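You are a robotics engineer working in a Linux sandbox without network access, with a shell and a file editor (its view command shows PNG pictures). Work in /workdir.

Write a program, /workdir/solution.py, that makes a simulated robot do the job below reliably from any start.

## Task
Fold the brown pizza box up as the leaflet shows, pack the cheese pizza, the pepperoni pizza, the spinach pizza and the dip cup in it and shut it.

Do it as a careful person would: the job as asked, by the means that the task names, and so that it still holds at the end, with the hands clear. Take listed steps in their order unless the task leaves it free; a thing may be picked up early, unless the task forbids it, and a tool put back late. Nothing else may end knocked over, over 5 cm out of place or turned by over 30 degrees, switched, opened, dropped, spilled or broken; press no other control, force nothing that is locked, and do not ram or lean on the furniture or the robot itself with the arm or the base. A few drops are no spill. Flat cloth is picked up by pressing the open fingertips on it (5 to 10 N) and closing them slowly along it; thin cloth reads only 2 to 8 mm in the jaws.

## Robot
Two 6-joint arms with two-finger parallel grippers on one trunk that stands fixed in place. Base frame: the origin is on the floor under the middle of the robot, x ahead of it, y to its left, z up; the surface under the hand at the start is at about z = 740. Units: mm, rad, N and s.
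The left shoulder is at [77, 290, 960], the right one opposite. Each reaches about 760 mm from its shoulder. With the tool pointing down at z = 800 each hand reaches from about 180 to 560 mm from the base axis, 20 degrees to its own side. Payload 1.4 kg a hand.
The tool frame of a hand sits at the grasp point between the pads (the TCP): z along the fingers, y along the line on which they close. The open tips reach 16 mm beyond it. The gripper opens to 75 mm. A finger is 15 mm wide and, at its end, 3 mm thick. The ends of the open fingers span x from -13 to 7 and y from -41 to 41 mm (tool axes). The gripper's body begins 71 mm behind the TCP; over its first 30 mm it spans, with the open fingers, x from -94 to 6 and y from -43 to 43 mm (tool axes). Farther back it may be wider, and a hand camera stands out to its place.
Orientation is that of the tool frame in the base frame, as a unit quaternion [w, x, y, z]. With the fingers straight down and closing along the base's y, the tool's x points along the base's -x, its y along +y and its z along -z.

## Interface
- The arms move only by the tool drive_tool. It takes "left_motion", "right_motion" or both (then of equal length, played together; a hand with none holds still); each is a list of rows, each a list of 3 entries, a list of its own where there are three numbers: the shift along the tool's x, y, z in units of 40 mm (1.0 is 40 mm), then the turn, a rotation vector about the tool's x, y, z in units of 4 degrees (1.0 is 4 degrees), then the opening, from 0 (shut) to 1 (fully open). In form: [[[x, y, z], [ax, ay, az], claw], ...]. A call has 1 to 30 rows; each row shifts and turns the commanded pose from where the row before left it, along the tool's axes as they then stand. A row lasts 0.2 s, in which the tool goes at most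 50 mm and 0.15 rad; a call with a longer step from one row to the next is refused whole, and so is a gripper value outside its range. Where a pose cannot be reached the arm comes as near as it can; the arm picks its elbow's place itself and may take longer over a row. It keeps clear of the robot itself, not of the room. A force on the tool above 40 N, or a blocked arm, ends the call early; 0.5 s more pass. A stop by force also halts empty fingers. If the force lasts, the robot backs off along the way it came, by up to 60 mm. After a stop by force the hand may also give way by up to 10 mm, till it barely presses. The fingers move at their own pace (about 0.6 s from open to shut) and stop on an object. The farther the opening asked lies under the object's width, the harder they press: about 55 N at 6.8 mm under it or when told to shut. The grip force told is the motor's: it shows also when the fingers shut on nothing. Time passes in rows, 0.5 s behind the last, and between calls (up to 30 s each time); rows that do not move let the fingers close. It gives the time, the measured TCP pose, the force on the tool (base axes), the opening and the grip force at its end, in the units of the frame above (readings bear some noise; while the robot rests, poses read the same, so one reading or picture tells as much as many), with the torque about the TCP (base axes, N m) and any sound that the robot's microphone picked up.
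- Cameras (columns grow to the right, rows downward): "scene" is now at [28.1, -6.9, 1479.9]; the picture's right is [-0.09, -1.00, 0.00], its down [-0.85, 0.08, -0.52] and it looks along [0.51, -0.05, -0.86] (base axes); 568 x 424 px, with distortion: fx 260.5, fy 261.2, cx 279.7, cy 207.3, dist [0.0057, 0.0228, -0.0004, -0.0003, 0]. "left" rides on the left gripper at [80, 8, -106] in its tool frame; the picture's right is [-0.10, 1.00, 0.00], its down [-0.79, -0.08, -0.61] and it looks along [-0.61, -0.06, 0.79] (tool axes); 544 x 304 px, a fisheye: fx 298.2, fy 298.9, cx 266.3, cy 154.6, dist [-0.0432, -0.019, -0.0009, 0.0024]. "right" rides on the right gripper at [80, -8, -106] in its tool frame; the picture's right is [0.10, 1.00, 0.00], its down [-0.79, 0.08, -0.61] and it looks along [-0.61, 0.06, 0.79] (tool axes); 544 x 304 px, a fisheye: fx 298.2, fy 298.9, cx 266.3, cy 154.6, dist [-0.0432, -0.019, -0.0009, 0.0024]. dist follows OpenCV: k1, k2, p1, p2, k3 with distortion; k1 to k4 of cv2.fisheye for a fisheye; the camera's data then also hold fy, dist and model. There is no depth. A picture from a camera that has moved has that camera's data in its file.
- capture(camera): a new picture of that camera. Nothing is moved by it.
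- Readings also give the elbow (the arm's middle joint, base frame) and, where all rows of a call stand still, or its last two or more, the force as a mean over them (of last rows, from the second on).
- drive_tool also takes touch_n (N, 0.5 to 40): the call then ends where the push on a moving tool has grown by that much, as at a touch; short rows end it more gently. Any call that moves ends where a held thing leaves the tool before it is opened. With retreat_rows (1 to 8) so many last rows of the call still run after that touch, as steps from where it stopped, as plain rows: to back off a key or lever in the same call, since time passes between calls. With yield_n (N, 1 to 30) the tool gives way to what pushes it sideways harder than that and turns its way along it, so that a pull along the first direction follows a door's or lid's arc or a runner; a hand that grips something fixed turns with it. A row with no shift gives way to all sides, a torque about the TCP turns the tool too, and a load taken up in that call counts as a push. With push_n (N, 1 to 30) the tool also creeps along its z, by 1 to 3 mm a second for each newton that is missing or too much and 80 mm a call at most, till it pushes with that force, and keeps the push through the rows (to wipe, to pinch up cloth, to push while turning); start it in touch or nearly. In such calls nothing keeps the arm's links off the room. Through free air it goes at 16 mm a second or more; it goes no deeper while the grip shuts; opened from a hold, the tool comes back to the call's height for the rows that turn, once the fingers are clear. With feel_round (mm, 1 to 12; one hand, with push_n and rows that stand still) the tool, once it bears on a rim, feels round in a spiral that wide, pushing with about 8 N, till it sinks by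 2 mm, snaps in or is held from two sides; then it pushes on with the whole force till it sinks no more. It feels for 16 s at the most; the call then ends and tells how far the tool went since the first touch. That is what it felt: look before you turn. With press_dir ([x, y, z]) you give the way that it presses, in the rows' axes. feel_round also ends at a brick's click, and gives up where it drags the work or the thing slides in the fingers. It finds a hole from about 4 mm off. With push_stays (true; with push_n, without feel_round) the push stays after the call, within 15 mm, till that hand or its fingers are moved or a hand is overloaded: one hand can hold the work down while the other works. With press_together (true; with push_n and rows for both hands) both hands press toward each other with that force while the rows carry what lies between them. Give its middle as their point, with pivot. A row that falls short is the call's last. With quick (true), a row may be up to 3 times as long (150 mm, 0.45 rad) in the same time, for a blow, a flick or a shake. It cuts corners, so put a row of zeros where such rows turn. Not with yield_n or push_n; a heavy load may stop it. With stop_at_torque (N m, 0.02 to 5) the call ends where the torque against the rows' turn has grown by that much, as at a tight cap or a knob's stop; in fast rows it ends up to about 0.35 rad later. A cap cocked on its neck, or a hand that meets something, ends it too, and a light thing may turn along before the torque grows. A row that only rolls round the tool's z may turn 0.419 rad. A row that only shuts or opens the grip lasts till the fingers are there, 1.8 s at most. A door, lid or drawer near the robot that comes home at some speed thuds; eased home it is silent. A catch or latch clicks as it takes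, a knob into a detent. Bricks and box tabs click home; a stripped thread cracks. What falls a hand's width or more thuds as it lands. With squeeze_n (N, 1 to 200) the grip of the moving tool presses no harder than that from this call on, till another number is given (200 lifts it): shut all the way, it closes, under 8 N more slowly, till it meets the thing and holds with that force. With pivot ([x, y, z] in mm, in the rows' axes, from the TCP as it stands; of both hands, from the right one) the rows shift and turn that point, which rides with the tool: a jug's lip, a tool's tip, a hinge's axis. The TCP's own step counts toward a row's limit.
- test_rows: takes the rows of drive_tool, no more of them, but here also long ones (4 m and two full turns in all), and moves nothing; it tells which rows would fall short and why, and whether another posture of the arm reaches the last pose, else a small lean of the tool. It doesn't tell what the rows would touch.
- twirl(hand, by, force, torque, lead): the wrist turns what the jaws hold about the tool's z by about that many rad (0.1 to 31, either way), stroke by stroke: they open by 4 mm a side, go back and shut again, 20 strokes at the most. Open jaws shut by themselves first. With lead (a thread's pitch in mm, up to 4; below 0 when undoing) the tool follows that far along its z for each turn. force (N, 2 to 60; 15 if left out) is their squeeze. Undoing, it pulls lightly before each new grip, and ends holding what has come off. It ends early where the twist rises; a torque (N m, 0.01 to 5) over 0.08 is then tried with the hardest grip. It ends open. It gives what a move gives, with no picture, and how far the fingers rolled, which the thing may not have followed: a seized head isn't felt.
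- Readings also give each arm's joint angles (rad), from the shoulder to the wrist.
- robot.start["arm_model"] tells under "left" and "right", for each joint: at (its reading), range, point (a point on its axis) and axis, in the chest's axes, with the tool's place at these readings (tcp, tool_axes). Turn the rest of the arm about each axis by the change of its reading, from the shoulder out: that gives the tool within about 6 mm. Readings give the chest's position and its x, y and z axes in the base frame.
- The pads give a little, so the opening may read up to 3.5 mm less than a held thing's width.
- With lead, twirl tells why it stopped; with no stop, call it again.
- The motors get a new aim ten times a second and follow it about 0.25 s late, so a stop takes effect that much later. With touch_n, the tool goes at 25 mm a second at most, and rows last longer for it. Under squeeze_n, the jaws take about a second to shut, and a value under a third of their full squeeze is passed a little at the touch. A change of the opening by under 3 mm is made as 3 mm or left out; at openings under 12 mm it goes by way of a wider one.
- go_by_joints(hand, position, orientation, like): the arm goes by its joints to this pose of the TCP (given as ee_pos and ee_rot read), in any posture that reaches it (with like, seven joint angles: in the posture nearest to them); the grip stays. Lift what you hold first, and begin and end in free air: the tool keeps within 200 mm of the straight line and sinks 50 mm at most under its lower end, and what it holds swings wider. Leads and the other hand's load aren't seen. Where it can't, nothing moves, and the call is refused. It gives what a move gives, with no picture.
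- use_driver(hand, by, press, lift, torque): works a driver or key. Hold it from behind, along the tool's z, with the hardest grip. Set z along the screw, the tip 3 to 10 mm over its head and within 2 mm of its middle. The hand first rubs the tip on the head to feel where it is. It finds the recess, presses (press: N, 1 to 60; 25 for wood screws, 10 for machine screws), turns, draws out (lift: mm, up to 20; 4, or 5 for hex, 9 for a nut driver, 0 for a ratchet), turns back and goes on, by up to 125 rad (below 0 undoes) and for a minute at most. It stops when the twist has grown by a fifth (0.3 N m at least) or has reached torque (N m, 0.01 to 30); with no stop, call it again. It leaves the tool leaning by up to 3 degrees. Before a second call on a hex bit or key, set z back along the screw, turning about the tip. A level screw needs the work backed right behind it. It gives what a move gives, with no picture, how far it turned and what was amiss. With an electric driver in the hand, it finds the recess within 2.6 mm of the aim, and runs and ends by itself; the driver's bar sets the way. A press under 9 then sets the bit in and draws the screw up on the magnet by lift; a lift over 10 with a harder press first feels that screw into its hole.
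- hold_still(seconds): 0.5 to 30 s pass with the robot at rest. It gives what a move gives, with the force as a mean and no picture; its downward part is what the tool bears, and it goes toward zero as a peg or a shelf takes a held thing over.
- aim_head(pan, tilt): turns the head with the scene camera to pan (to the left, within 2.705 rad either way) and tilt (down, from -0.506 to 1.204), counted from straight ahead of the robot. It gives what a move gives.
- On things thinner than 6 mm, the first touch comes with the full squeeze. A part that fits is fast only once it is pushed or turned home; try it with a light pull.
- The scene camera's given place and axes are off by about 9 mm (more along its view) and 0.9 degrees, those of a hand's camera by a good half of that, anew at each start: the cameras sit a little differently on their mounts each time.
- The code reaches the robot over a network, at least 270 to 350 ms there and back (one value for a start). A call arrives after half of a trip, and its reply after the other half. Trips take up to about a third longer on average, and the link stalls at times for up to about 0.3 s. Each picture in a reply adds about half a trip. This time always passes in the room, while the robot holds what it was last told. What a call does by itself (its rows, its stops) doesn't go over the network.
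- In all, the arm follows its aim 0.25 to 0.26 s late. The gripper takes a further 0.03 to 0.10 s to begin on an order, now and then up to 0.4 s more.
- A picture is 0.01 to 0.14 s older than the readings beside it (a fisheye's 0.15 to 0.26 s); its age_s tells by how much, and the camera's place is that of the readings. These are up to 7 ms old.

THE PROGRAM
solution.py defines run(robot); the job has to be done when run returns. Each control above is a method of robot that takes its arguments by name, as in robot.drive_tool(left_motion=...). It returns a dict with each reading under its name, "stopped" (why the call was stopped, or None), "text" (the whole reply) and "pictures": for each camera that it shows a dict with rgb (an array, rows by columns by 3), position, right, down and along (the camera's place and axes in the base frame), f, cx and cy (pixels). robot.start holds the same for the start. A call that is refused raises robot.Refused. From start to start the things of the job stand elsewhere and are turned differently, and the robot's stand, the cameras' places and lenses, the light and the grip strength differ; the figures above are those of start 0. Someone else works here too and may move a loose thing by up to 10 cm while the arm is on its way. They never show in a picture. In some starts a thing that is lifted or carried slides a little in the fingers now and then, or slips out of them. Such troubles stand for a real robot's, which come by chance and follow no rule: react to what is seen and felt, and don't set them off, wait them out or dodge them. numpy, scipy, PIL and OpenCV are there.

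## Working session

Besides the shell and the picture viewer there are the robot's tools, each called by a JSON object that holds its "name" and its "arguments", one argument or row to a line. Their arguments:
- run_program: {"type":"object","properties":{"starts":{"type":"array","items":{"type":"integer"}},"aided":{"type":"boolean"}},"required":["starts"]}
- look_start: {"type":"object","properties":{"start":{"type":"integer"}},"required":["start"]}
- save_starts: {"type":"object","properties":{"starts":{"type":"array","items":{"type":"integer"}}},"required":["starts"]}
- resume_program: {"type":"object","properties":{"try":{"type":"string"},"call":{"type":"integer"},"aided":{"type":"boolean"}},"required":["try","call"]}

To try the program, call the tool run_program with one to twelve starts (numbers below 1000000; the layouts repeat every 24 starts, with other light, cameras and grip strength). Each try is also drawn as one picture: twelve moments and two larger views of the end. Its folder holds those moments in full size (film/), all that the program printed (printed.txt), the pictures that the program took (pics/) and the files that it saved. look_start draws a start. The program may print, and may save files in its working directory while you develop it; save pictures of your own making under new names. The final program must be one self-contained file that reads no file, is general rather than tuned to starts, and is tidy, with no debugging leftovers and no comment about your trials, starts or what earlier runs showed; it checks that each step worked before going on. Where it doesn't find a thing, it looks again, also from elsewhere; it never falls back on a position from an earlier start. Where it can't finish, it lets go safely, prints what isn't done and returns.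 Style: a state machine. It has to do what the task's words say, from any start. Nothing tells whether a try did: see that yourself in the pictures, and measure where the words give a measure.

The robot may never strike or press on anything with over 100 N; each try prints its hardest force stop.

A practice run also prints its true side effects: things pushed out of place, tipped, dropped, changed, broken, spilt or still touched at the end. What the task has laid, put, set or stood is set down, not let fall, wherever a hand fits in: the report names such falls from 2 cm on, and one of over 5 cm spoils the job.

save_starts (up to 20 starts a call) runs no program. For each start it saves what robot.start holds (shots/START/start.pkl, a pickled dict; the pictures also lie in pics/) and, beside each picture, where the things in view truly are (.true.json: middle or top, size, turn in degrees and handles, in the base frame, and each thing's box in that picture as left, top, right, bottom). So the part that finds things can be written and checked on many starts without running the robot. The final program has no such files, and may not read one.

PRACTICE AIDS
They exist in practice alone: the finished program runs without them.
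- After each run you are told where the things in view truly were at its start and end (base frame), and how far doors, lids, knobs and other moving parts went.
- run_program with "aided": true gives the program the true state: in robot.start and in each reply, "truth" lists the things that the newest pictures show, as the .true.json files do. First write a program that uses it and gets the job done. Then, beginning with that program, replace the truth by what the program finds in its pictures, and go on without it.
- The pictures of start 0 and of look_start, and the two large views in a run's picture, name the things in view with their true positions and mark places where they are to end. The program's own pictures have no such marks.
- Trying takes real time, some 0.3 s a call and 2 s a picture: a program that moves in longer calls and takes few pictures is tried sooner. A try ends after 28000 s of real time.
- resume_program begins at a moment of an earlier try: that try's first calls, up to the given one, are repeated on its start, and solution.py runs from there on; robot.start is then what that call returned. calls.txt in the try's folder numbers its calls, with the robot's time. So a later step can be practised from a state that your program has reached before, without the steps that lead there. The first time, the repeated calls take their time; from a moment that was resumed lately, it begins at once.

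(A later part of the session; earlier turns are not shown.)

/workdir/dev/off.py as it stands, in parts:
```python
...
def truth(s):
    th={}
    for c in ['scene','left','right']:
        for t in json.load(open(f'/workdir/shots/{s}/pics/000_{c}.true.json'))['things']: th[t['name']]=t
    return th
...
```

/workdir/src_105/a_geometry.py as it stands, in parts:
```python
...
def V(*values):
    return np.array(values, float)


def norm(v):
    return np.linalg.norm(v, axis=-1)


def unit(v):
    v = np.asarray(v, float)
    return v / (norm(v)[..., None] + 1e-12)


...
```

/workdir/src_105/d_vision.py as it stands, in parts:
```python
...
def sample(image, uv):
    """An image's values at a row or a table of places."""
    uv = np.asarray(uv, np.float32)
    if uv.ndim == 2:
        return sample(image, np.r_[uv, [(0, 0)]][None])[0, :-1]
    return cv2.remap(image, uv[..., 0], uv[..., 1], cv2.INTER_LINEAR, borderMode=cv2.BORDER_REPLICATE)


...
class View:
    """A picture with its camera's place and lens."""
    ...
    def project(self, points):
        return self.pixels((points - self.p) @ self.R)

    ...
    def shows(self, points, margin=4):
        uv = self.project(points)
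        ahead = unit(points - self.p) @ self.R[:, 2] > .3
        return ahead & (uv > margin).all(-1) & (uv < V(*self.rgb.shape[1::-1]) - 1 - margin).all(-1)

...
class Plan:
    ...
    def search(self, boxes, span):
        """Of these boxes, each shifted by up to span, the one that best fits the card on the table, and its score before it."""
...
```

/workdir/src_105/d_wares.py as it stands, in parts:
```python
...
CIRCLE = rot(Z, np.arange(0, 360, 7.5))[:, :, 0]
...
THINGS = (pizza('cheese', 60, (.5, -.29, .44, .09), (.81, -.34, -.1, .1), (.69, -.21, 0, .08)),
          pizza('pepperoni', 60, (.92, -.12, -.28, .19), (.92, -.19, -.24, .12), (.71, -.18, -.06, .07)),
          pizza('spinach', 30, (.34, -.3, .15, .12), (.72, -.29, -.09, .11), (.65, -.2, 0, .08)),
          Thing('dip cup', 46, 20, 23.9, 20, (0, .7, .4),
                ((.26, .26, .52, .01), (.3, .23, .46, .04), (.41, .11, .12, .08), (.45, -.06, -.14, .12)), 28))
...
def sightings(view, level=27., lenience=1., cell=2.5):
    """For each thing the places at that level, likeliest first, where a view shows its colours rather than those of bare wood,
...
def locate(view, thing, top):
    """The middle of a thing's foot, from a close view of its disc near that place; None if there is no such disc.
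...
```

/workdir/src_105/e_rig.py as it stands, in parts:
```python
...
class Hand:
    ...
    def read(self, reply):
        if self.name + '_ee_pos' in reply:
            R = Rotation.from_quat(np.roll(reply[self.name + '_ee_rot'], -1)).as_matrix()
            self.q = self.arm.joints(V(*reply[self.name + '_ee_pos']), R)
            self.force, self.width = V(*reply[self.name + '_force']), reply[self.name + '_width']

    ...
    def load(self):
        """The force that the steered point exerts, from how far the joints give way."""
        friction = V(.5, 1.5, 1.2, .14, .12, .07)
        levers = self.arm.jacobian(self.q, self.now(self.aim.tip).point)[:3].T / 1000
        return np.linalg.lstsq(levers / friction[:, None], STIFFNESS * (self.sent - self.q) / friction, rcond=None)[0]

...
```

```bash
cd /workdir; ls shots | tr '\n' ' '; cat > dev/sk.py <<'E'
exec(open('/workdir/dev/off.py').read())
def say(*a): pass
import collections,re
S=collections.Counter(); rng=np.random.default_rng(0)
for d in sorted(glob.glob('/workdir/runs/101_start*')+glob.glob('/workdir/runs/097_start*')):
    lay=int(d.split('start')[1])%24; T=truth(lay); det=open(d+'/detail.txt').read(); m=re.search(r'#(\d+) == pack',det); last=int(m[1]) if m else 999
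    if not all(t.name in T for t in THINGS): continue
    for f in sorted(glob.glob(d+'/view*.pkl')):
        if int(f[-8:-4])>last: continue
        w=pickle.load(open(f,'rb'))
        if not w['fisheye']: continue
        v=View(dict(rgb=w['rgb'],position=w['p'],right=w['R'][:,0],down=w['R'][:,1],along=w['R'][:,2],f=w['f'][0],fy=w['f'][1],cx=w['c'][0],cy=w['c'][1],dist=w['dist'],model='fisheye'))
        tops={t:V(*T[t.name]['centre'])+7*Z for t in THINGS}
        vis={t:v.shows(p[None],25)[0] and norm(p-v.p)<430 and unit(v.p-p)[2]>.6 and sample(v.hidden,v.project(p+CIRCLE*25)).mean()<.1 for t,p in tops.items()}
        if not any(vis.values()) and rng.random()>.15: continue
        S['views']+=1
        for key,len_ in (('old',1),('new',2)):
            for t,x in sightings(v,27,len_).items():
                x=[p for p in x if 200<p[0]<720]
                if key=='new': x=[p for p in x if locate(v,t,p) is not None]
                good=len(x) and norm((x[0]-tops[t])[:2])<30
                if vis[t]: S[key,t.name,'hit' if good else 'miss']+=1
                if len(x) and not good: S[key,t.name,'false']+=1; key=='new' and print(f[-30:],t.name,x[0],{k.name[:4]:p[:2].tolist() for k,p in tops.items() if norm((x[0]-p)[:2])<40})
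for k,n in sorted(S.items(),key=str): print(k,n)
E
time OMP_NUM_THREADS=1 python3 dev/sk.py
```

```text
0 1 10 11 12 13 14 15 16 17 18 19 2 20 21 22 23 24 25 26 27 28 3 30 32 33 34 35 36 37 38 39 4 40 41 43 44 46 47 5 6 7 8 9 uns/097_start2400/view0019.pkl cheese pizza [395.  387.5 767. ] {'chee': [430.0, 383.0]}
uns/097_start2400/view0019.pkl spinach pizza [397.5 387.5 767. ] {'chee': [430.0, 383.0]}
uns/097_start2406/view0542.pkl pepperoni pizza [480. 455. 767.] {'chee': [511.0, 449.0]}
uns/097_start2408/view0031.pkl pepperoni pizza [ 582.5 -375.   767. ] {'pepp': [603.0, -350.0]}
uns/097_start2422/view0022.pkl pepperoni pizza [ 405. -380.  767.] {'pepp': [436.0, -376.0]}
uns/097_start2422/view0022.pkl dip cup [ 360.  -462.5  767. ] {'dip ': [396.0, -468.0]}
uns/101_start7202/view0026.pkl pepperoni pizza [ 580.  -477.5  767. ] {'pepp': [583.0, -446.0]}
uns/101_start7202/view0026.pkl dip cup [ 502.5 -412.5  767. ] {'dip ': [507.0, -380.0]}
uns/101_start7206/view0021.pkl pepperoni pizza [492.5 430.  767. ] {'chee': [511.0, 449.0]}
uns/101_start7220/view0015.pkl pepperoni pizza [ 697.5 -500.   767. ] {}
uns/101_start7220/view0425.pkl spinach pizza [575. 285. 767.] {'chee': [578.0, 297.0]}
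uns/101_start7222/view0015.pkl pepperoni pizza [375. 475. 767.] {'chee': [390.0, 484.0]}
views 192
('new', 'cheese pizza', 'false') 1
('new', 'cheese pizza', 'hit') 10
('new', 'dip cup', 'false') 2
('new', 'dip cup', 'hit') 8
('new', 'pepperoni pizza', 'false') 7
('new', 'pepperoni pizza', 'hit') 4
('new', 'spinach pizza', 'false') 2
('new', 'spinach pizza', 'hit') 10
('old', 'cheese pizza', 'false') 12
('old', 'cheese pizza', 'hit') 10
('old', 'dip cup', 'false') 70
('old', 'dip cup', 'hit') 8
('old', 'pepperoni pizza', 'false') 16
('old', 'pepperoni pizza', 'hit') 4
('old', 'spinach pizza', 'false') 8
('old', 'spinach pizza', 'hit') 9
('old', 'spinach pizza', 'miss') 1
real	4m9.736s
user	3m24.654s
sys	0m14.245s
```

```bash
cd /workdir; sed -n 140,281p src/d_vision.py
```

```text
        return (weight * offsets).sum(1) / (weight.sum(1) + 1e-9), found, found | telling

    def register(self, box, doubt, skip=(), reaches=(32, 20, 12, 7, 4, 3), bold=1):
        """Moves the camera, within the covariance doubt (mm, degrees), till the box's outline, but for the panels to skip,
        lies on the picture's. Gives the share of the outline that does, the camera's move and the doubt that is left."""
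        p0, R0, move = self.p, self.R, np.zeros(6)
        for reach in reaches:
            prior = np.linalg.inv(doubt) / (bold if reach > 4 else 1)
            _, point, across, backed = self.outline(box, ~box.carried(skip))
            point, across = point[~backed], across[~backed]
            if len(point) < 20:
                return 0., move, doubt
            offset, found, telling = self.steps(self.project(point), across, reach)
            goal = self.project(point) + across * offset[:, None]

            def miss(p, R):
                return ((self.pixels((point - p) @ R) - goal) * across).sum(1)

            for scale in np.maximum(reach * V(.6, .3, .2, .12), .5):
                error = miss(self.p, self.R)
                J = np.c_[(*(miss(self.p + axis, self.R) - error for axis in np.eye(3)),
                           *(10 * (miss(self.p, rot(axis, .1) @ self.R) - error) for axis in np.eye(3)))]
                weight = found / (1 + (error / scale) ** 2) ** 2 / (4 * scale ** 2)
                known = J.T @ (J * weight[:, None]) + prior
                move = move - np.linalg.solve(known, J.T @ (weight * error) + prior @ move)
                self.p, self.R = p0 + move[:3], rotmat(np.radians(move[3:])) @ R0
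        return (found & (abs(error) < 1.4)).sum() / max(telling.sum(), 20), move, np.linalg.inv(known)

    def camera_shift(self, p, R):
        """How far (tool axes) a hand's camera sits from its given place, from the open fingers' tips in its picture."""
        tips, seen = p + V([6, -39.5, 16], [6, 39.5, 16]) @ R.T, []
        for u, v in self.project(tips).round().astype(int):
            crop = cv2.resize(self.rgb[v - 22:v + 30, u - 26:u + 26].max(2), None, fx=4, fy=4, interpolation=cv2.INTER_CUBIC)
            finger, ground = np.percentile(crop[-40:], 8), np.percentile(crop[:100], 30)
            if ground - finger < 35:
                return None
            _, label, stats, _ = cv2.connectedComponentsWithStats((crop < .55 * finger + .45 * ground).astype(np.uint8))
            rows, columns = np.nonzero(label == 1 + stats[1:, cv2.CC_STAT_AREA].argmax())
            apex = columns[rows < rows.min() + 10]
            if rows.min() < 8 or np.ptp(apex) > 44:
                return None
            seen.append((u - 26.5 + (apex.mean() + .5) / 4, v - 22.5 + rows.min() / 4))
        across = [np.eye(3) - np.outer(ray, ray) for ray in self.rays(seen)]
        return R.T @ (np.linalg.solve(sum(across), sum(A @ tip for A, tip in zip(across, tips))) - self.p)


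def fold_to_fit(views, guesses, names, spreads=(25, 12, 6, 3, 1.5)):
    """The box, bred from the guesses by changing the named creases, that best explains the views."""
    chance, moving = np.random.default_rng(0), guesses[0].carried(names)
    angles = np.array([[box.angles[name] for name in names] for box in guesses])
    least, most = np.array([Box.range_of(name) for name in names]).T
    least, most = np.maximum(least, angles.min(0) - 35), np.minimum(most, angles.max(0) + 30)
    masks = [view.unclaimed(guesses[-1], moving) for view in views]

    def rated(tried):
        box = guesses[0].folded(dict(zip(names, tried)))
        odd = np.minimum(abs(tried - angles) / 6, 4).sum(1).min() + 100 * (box.rim[0][:, 2].min() < TABLE - 3)
        return sum(view.match(box, moving, mask) * (1 if view.fisheye else .5) for view, mask in zip(views, masks)) - odd, tried, box

    pool = [rated(tried) for tried in angles]
    for spread in spreads:
        for parent in itertools.islice(itertools.cycle(pool[:]), 24 * len(names) + 8):
            turns = chance.normal(0, spread, len(names)) * (chance.random(len(names)) < 1.7 / len(names))
            turns[1:] -= turns[:-1] * (chance.random() < .35)
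            pool.append(rated(np.clip(parent[1] + turns, least, most)))
        pool = sorted(pool, key=lambda entry: -entry[0])[:4]
    return pool[0][2]


class Plan:
    """The table from above, as a picture shows it."""
    CELL = 4.
    CORNER = V(100, -860)
    GRID = np.stack(np.meshgrid(np.arange(100, 1000, CELL), np.arange(-860, 860, CELL), [TABLE], indexing='ij'), -1)[:, :, 0]

    def __init__(self, view):
        self.view = view
        uv = view.project(self.GRID)
        self.rgb = sample(view.rgb, uv).astype(np.float32) + 6
        red, green, blue = np.moveaxis(np.log(self.rgb), -1, 0)
        self.green = is_green(np.log(self.rgb))
        self.card = (red - green > .06) & (red - blue > .3)
        self.bare = self.green | (red - green < .08) & (green < view.table_colour[1] - .1)

    def cells(self, points):
        """Row and column of points, with fractions."""
        return (points[..., :2] - self.CORNER) / self.CELL

    def shadow(self, box):
        """The cells that the box covers in the picture."""
        mask = np.zeros(self.green.shape, np.uint8)
        for (R, origin), (*_, corners) in zip(box.frames, PANELS.values()):
            ground = self.view.on_level(origin + corners @ R[:, :2].T, TABLE)
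            cv2.fillPoly(mask, [(self.cells(ground)[:, ::-1] * 8).round().astype(np.int32)], 1, shift=3)
        return mask

    def search(self, boxes, span):
        """Of these boxes, each shifted by up to span, the one that best fits the card on the table, and its score before it."""
        evidence = (self.card.astype(np.float32) - self.green) * (self.GRID[..., 0] > self.table_edge())
        n, best = int(span / self.CELL), (-np.inf, None)
        for box in boxes:
            inside = self.shadow(box)
            pattern = (inside - 1.5 * (cv2.dilate(inside, np.ones((9, 9))) - inside)).astype(np.float32)
            x, y, w, h = cv2.boundingRect((pattern != 0).astype(np.uint8))
            score = cv2.matchTemplate(np.pad(evidence, n)[y:y + h + 2 * n, x:x + w + 2 * n], pattern[y:y + h, x:x + w], cv2.TM_CCORR)
            shift = (V(*np.unravel_index(score.argmax(), score.shape)) - n) * self.CELL
            best = max(best, (score.max(), box.moved(*(box.centre[:2] + shift), box.yaw)), key=lambda pair: pair[0])
        return best

    def table_edge(self):
        """The x of the table top's near edge."""
        bright = self.rgb[..., 1] > .7 * np.percentile(self.rgb[..., 1][self.green], 30)
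        top = cv2.morphologyEx((self.green & bright).astype(np.uint8), cv2.MORPH_OPEN, np.ones((3, 9)))[:, abs(self.GRID[0, :, 1]) < 520]
        return self.CORNER[0] + (np.percentile(top.argmax(0)[top.any(0)], 30) - .5) * self.CELL

    def things(self, box, edge, size):
        """The cells of whatever else than the box is on the table and at least so many cells wide."""
        x, y = self.GRID[..., 0], self.GRID[..., 1]
        things = ~self.bare & (cv2.dilate(self.shadow(box), np.ones((5, 5))) == 0) & (x > edge + 12) & (abs(y) < 700)
        return cv2.morphologyEx(things.astype(np.uint8), cv2.MORPH_OPEN, np.ones((size, size)))

    def leaflet(self, box):
        """For each column, the least x of the leaflet's foot there and close by."""
        cells = cv2.dilate(self.things(box, 540, 31), np.ones((17, 17))) & self.things(box, 540, 4)
        cells = cv2.dilate(cells, np.ones((1, 17)))
        return np.where(cells.any(0), self.GRID[cells.argmax(0), 0, 0], 1000)

    def room(self, box, edge):
        """For each cell, the distance to the nearest thing on the table other than the box."""
        return cv2.distanceTransform(1 - self.things(box, edge, 7), cv2.DIST_L2, 5) * self.CELL

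    def boards(self, box, edge, feet):
        """Points all over what is on the table near these places."""
        cells = self.GRID[::3, ::3][self.things(box, edge, 9)[::3, ::3] > 0]
        return cells[cdist(cells, feet).min(1) < 80] if len(feet) else cells[:0]

    def board_under(self, box, edge, foot):
        """Points of the top of the board on which a thing stands, well inside its rim."""
        things = self.things(box, edge, 9)
        _, parts = cv2.connectedComponents(things)
        inside = (parts == parts[tuple(self.cells(foot).round().astype(int))]) & (cv2.erode(things, np.ones((11, 11))) > 0)
        return self.view.on_level(self.GRID[inside], TABLE + BOARD)
```

```bash
cd /workdir && cmp solution.py clean_105.py && echo same && wc -l solution.py && ls src dev && cat src/f_pack.py
```

```text
same
2239 solution.py
dev:
D.npy
angles.py
arc.py
b.sh
base.py
bot.py
box.py
cal.py
cam.py
ck.py
clean.sh
crop.py
cv.py
d.sh
dry.py
e1.py
e10.py
e11.py
e12.py
e13.py
e2.py
e3.py
e4.py
e5.py
e6.py
e7.py
e8.py
e9.py
e_pry.py
ear.py
ed.py
ev.py
exp.py
fake.py
fill.py
fin.py
fitguard.py
fitpair.py
fitpair2.py
fitpair3.py
fitpair4.py
fitpair5.py
hook.py
ins.py
kin.py
kn.py
last.sh
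lib0.py
lk.py
loc.py
loc2.py
lv.py
mk.sh
model.py
mont.py
ncc.py
off.py
p.sh
pp.py
pry.py
pv.py
rm.py
sd.py
se.py
sg.py
sh.sh
sk.py
slips.py
tr.sh
v3.py
vv.py
vz.py
w.sh
wh.py
wing.py
x.sh

src:
a_geometry.py
b_arm.py
c_box.py
d_vision.py
d_wares.py
e_rig.py
f_hands.py
f_pack.py
g_job.py


class Packer(Hands):
    """Also carries the things into the box and shuts it."""
    HOLD = 9.                                           # how high over its foot a thing is held
    AFAR, NEAR = V(24, 0, -68), V(0, 0, -30)            # from where it is looked at before, in tool axes

    def things_in(self, view):
        """The foot of each thing that a view shows on the table, on a board or in the box, but not in another one's place there."""
        feet = {}
        for thing, tops in sightings(view).items():
            for top in tops[::-1]:
                taken = any(other is not thing and self.box.holds(foot) and norm((top - foot)[:2]) < 38
                            for other, foot in self.feet.items())
                if top[0] > self.table_edge - 60 and self.before_leaflet(top) > -10 and not taken:
                    ground = TABLE + (CARD if self.box.holds(top) else BOARD)
                    feet[thing] = view.on_level(top, ground + thing.level) - thing.level * Z
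        return feet

    def seek(self, thing):
        """Looks for a thing with the hands' cameras: where it was last seen, in the box and all over the table."""
        spots = [(hand, V(x, y * hand.arm.side, TABLE))
                 for x, y in ((420, 90), (480, 330), (380, 470), (620, 420), (500, 620), (580, 200)) for hand in self.hands]
        last = self.feet.get(thing, self.box.centre)
        for hand, spot in [(self.hands[int(last[1] < 0)], last), *spots]:
            self.park(self.other(hand))
            aims = sorted(self.viewpoints(hand, [spot], (330,))[0], key=lambda aim: (aim.R @ hand.mount[1])[2, 2])
            aim = next((aim for aim in aims[:12] if self.route(hand, aim)[2] > 5), None)
            feet = self.things_in(self.look_from(hand, aim)) if aim else {}
            if thing in feet:
                return feet[thing]
        raise Trouble(f'the {thing.name} is not found')

    def side_grips(self, hand, middles, tilt, grip, obstacles):
        """The cost and the aim of the best way to hold something at one of these middles by its sides, with the tool tilted so."""
        turns = np.arange(-105, 106, 15)
        headings = np.degrees(np.arctan2(*(middles - hand.arm.base).T[1::-1]))[:, None] + turns
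        R = rot(Z, headings) @ rot(Y, -tilt) @ frame(-Z, -X)
        q, gaps = hand.joints(middles[:, None], R, PADS), []
        for shift in (0, 35 * Z, 70 * Z, 8 * Z + R @ self.AFAR):
            above = hand.joints(middles[:, None] + shift, R, PADS)
            gaps.append(self.clearance(hand, np.nan_to_num(above), grip, obstacles))
        gaps = np.min(gaps, 0)
        costs = np.maximum(16 - gaps, 0) / 3 + np.maximum(15 - slack(q), 0) / 6 + (turns / 70) ** 2
        costs = np.where((gaps > 1) & (slack(q) > 2), costs, np.inf)
        return [(row.min(), Aim(middle, axes[row.argmin()], grip, PADS)) for row, middle, axes in zip(costs, middles, R)]

    def plan_transfer(self, thing, foot, tilts=(0, 12, 22, 30, 36, 42, 47, 51, 54)):
        """The best hand with its aims for taking a thing up and for setting it down in a free corner of the box."""
        obstacles, best = self.obstacles(), (np.inf,)
        spots = [self.box.at(x, y, CARD) for x in (-41, 41) for y in (-37, 41)]
        spots = np.array([spot for spot in spots if all(norm(spot - other) > 58 for other in self.feet.values())]).reshape(-1, 3)
        for hand, tilt in itertools.product(self.hands, tilts):
            (cost, pick), = self.side_grips(hand, foot[None] + self.HOLD * Z, tilt, 1., obstacles)
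            if cost < np.inf:
                for more, place in self.side_grips(hand, spots + (self.HOLD + 2) * Z, tilt, (thing.width + 9) / 75, obstacles):
                    more += 3 * ((place.point - self.box.centre)[1] * hand.arm.side < 0)
                    best = min(best, (cost + more + (tilt / 25) ** 2, hand, pick, place, tilt), key=lambda option: option[0])
        if best[0] == np.inf:
            raise NoRoom(f'the {thing.name} cannot be taken into the box')
        say('transfer', thing.name, round(best[0], 1), best[1].name, best[4], (best[3].point - self.box.centre) @ self.box.axes, best[2].R[:, 0].round(2), best[3].R[:, 0].round(2))
        return best[1:4]

    def approach(self, thing, foot):
        """Brings a hand right before the thing, with a look from afar and one from there. Gives the plan for it."""
        for _ in range(4):
            hand, pick, place = self.plan_transfer(thing, foot)
            self.park(self.other(hand))
            view = self.look_from(hand, pick.shifted(pick.R @ self.AFAR + 8 * Z))
            expected = foot + thing.level * Z
            seen = (locate(view, thing, top) for top in (*sightings(view, expected[2] - TABLE, 2)[thing][:3], expected))
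            before, foot = foot, next((spot for spot in seen if spot is not None), None)
            if foot is None:
                raise Trouble(f'the {thing.name} is not found')
            say('seen', thing.name, foot, 'moved', norm(before - foot), truly(thing))
            pick = pick.but(point=foot + self.HOLD * Z)
            near = pick.shifted(pick.R @ self.NEAR + 8 * Z)
            if norm(foot - before) < 30 and min(slack(hand.command(aim)) for aim in (pick, near)) > 0:
                shift = drift(view, self.look_from(hand, near), foot + thing.level * Z)
                if shift is not None:
                    foot = foot + shift
                    if min(slack(hand.command(aim.shifted(shift))) for aim in (pick, near)) > -1:
                        return hand, pick.shifted(shift), place
        raise Trouble(f'the {thing.name} does not stay in place')

    def take(self, hand, thing, pick):
        """Shuts the fingers gently on the thing."""
        self.move(hand, pick.shifted(-25 * pick.R[:, 2] + 4 * Z), speed=10)
        self.settle(hand, pick)
        peek(hand, 'width')
        for _ in range(4):
            width = hand.width
            self.move(hand, hand.aim.but(grip=0.), still=3, squeeze_n=3.2)
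            if width - hand.width < 1 or abs(hand.width - thing.width + 1) < 2:
                break
        say('width', hand.width)
        peek(hand, 'width')
        if not -14 < hand.width - thing.width < 3:
            raise Trouble(f'the fingers have missed the {thing.name}')
        self.move(hand, hand.aim, still=2, squeeze_n=5)
        say('width', hand.width)
        hand.cargo = thing

    def settle(self, hand, aim):
        """Goes to an aim, and makes up for what the arm falls short by."""
        self.move(hand, aim.shifted(4 * Z), speed=7, still=2)
        lag = aim.point + 4 * Z - hand.now(aim.tip).point
        self.move(hand, aim.shifted(np.clip(lag, -5, 5) * [.6, .6, 1]), speed=3, still=2)

    def set_down(self, hand, place):
        """Lowers the thing till it all but stands, lets it go and rises."""
        self.settle(hand, place.but(grip=0.))
        hand.cargo = None
        self.move(hand, hand.aim.but(grip=place.grip), still=4)
        self.move(hand, hand.aim.shifted(55 * Z), speed=10, squeeze_n=25)

    def transfer(self, thing, foot):
        self.feet.pop(thing, None)
        hand, pick, place = self.approach(thing, foot)
        self.take(hand, thing, pick)
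        try:
            self.move(hand, hand.aim.shifted(20 * Z), speed=6)
            self.travel(hand, place.shifted(25 * Z, grip=0.))
            self.expect_box()
        except Trouble:
            if hand.width > thing.width - 20:
                self.travel(hand, pick.shifted(25 * Z, grip=0.))
                self.set_down(hand, pick)
            raise
        if hand.width < thing.width - 20:
            raise Trouble(f'the {thing.name} has slipped out of the fingers')
        self.set_down(hand, place)
        self.feet[thing] = place.point - (self.HOLD + 2) * Z

    def slide(self, hand, aim, by):
        """Presses on a board at the aim and slides it so far. Gives the arguments that undo this."""
        self.press(hand, aim, 8)
        self.move(hand, hand.aim.shifted(by, force=4 * unit(by) - 8 * Z), speed=6, still=2)
        self.move(hand, hand.aim.but(point=hand.now().point, force=-8 * Z))
        self.let_up(hand)
        return hand, aim.shifted(by), -by

    def pull(self, hand, foot, spots, by):
        """Draws a board so far, by one of these spots in line with the thing at that place."""
        costs = norm(spots - foot - 100 * unit(by)) / 10 + np.where(cdist(spots, list(self.feet.values())).min(1) < 45, np.inf, 0)
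        _, aim = self.stances(hand, spots, costs, self.obstacles(), limit=15)
        if aim is None:
            raise Trouble('no place to press on the board')
        return self.slide(hand, aim, by)

    def shut(self):
        """One hand lowers the lid. The other keeps the box from sliding, then pushes the flap in and guides it down.
        Its fingers rub sideways on the flap meanwhile, so that it does not stick to them."""
        pusher, guide = self.hands[::self.box.lid_side]
        lid = Lid(self.box)
        way = [*np.linspace((max(lid.slope, 55), np.clip(lid.rest, 40, 60)), (113, 90), 10), *((slope, 90) for slope in range(116, 162, 3))]
        style = min(itertools.product((1, -1), (0, -12, 12)),
                    key=lambda style: self.strain(pusher, [lid.lower(*style, *mark) for mark in way[::4]]) + self.variety())
        aims, stop = [lid.lower(*style, *mark) for mark in way], lid.guide(197, 36, 0, 20)

        def together(guided, held):
            self.follow({guide: guided, pusher: [held.but(force=held.force - aim.force) for aim in guided]}, speed=4, still=2, squeeze_n=25)

        self.travel(guide, lid.guide(220, 36, 0, 20))
        self.travel(pusher, aims[0].shifted(130 * lid.out))
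        self.expect_box()
        self.unsettle(5, 1.5)
        self.follow({pusher: [aims[0].shifted(15 * lid.out)], guide: [stop]})
        for part in (aims[:10], aims[10:]):
            self.follow({pusher: part, guide: [stop.but(force=-aim.force * [1, 1, 0]) for aim in part]}, speed=8, still=2, squeeze_n=25)
            peek(guide, 'upright', 0)
        for _ in range(5):
            say('slope', V(*lid.felt_by(pusher)))
            if pusher.force[2] > 20:
                raise Trouble('the lid does not go down')
            if (short := 161 - lid.felt_by(pusher)[1]) > 1.5:
                self.move(pusher, pusher.aim.shifted(-.8 * short * Z), speed=3, still=2)
        held, slid = pusher.aim, lid.felt_by(pusher)[0]
        self.move(guide, lid.guide(212 - slid, 36, 0, 20), lid.guide(220 - slid, 64), speed=6, still=2)
        peek(guide, 'beside', 0); say('slope', V(*lid.felt_by(pusher)))
        together([lid.guide(204 - slid, 64), lid.guide(193 - slid, 61, 2), lid.guide(179 - slid, 56, 4)], held)
        for _ in range(2):
            lag = (lid.guide(179 - lid.felt_by(pusher)[0], 56).point - guide.now(stop.tip).point) @ lid.out
            together([guide.aim.shifted(np.clip(lag, -4, 6) * lid.out)], held)
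        peek(guide, 'tuck', 0); say('slope', V(*lid.felt_by(pusher)))
        ramp = guide.aim
        for _ in range(10):
            if (slope := lid.felt_by(pusher)[1]) < 173:
                held = lid.lower(*style, min(slope + 17, 183))
                together([ramp.but(grip=.3)] * 3 + [ramp] * 3, held)
                peek(guide, 'rub', 0); say('slope', V(*lid.felt_by(pusher)))
        together([ramp.shifted(4 * Z, force=0 * Z), ramp.shifted(4 * Z - 30 * lid.out, force=0 * Z)], held)
        peek(guide, 'free', 0); say('slope', V(*lid.felt_by(pusher)))
        self.wait(10)
        back = [lid.lower(*style, *mark).but(force=0 * Z) for mark in ((170, 90), *way[::-4])]
        self.move(pusher, *back, back[-1].shifted(60 * lid.out + 30 * Z), speed=8)
        self.let_up(guide)
        self.assume()
```

```bash
cd /workdir && cat dev/clean.sh && cat dev/ed.py && grep -n "def " src/g_job.py
```

```text
#!/bin/bash
cd /workdir; cat src/[a-z]_*.py | grep -vE '^\s*(say\(|peek\(|measured\(|view\.share =|if self\.box: say\()' > solution.py
python3 - <<'Q'
import ast,builtins,re,collections
s=open('/workdir/solution.py').read(); t=ast.parse(s)
stored=set(); loaded=collections.Counter(); attrs=collections.Counter(); defs=[]; sattrs=set()
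for n in ast.walk(t):
    if isinstance(n,ast.Name): (stored.add(n.id) if isinstance(n.ctx,ast.Store) else loaded.update([n.id]))
    elif isinstance(n,ast.Attribute): attrs.update([n.attr]) if isinstance(n.ctx,ast.Load) else sattrs.add(n.attr)
    elif isinstance(n,(ast.FunctionDef,ast.ClassDef)): stored.add(n.name); defs.append(n)
    elif isinstance(n,ast.arg): stored.add(n.arg)
    elif isinstance(n,ast.alias): stored.add(n.asname or n.name)
    elif isinstance(n,ast.ExceptHandler) and n.name: stored.add(n.name)
print('undefined',[k for k in loaded if k not in stored and not hasattr(builtins,k)])
print('unused',[k for k in stored if not loaded[k] and not attrs[k] and f"'{k}'" not in s and k!='_'], [a for a in sattrs if not attrs[a]])
for d in defs:
    if isinstance(d,ast.FunctionDef):
        st={n.id for n in ast.walk(d) if isinstance(n,ast.Name) and isinstance(n.ctx,ast.Store)}|{a.arg for a in d.args.args}
        ld={n.id for n in ast.walk(d) if isinstance(n,ast.Name) and isinstance(n.ctx,ast.Load)}
        if st-ld-{'_','self'}: print(d.name,st-ld-{'_','self'})
L=s.split('\n'); print(len(L),'lines; >140:',sum(len(l)>140 for l in L),' >150:',sum(len(l)>150 for l in L),'max',max(map(len,L)))
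Q
def sub(f,a,b,n=1):
    s=open(f).read(); assert a in s,(f,a); open(f,'w').write(s.replace(a,b,n))
def cut(f,a,b,new):
    s=open(f).read(); i=s.index(a); j=s.index(b,i) if b else len(s); open(f,'w').write(s[:i]+new+s[j:])
P='/workdir/src/f_pack.py'
A,B,C,D,W,E,F,G=(f'/workdir/src/{n}.py' for n in 'a_geometry b_arm c_box d_vision d_wares e_rig f_hands g_job'.split())
41:    def __init__(self, robot):
47:    def step(self, state):
58:    def give_up(self):
64:    def overview(self, guesses, span):
80:    def survey(self):
92:    def calibrate(self):
108:    def inspect(self):
139:    def note_table(self, view):
152:    def note_places(self, plan):
161:        def placed(points, poses):
181:    def note_packed(self, foot):
187:    def is_due(self, fold):
192:    def folds_due(self):
202:    def choose(self):
228:    def finish(self):
235:    def make_fold(self):
243:    def make_room(self):
261:    def shift(self):
266:    def seat(self):
279:    def overbend(self):
282:    def plan_panel(self, edges, spots):
296:    def plan_side(self):
304:    def plan_wing(self):
310:    def plan_flap(self):
314:    def plan_ear(self):
326:    def team_for_front(self, strokes, rows):
333:    def plan_front(self):
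337:    def plan_tuck(self):
342:    def plan_lid(self):
350:    def plan_lid_back(self):
359:    def pack(self):
375:    def board(self):
385:    def pull_board(self):
394:    def clear_board(self):
401:    def put_board_back(self):
406:    def expect_lid(self):
410:    def shut(self):
415:    def press_lid(self):
428:def run(robot):
```

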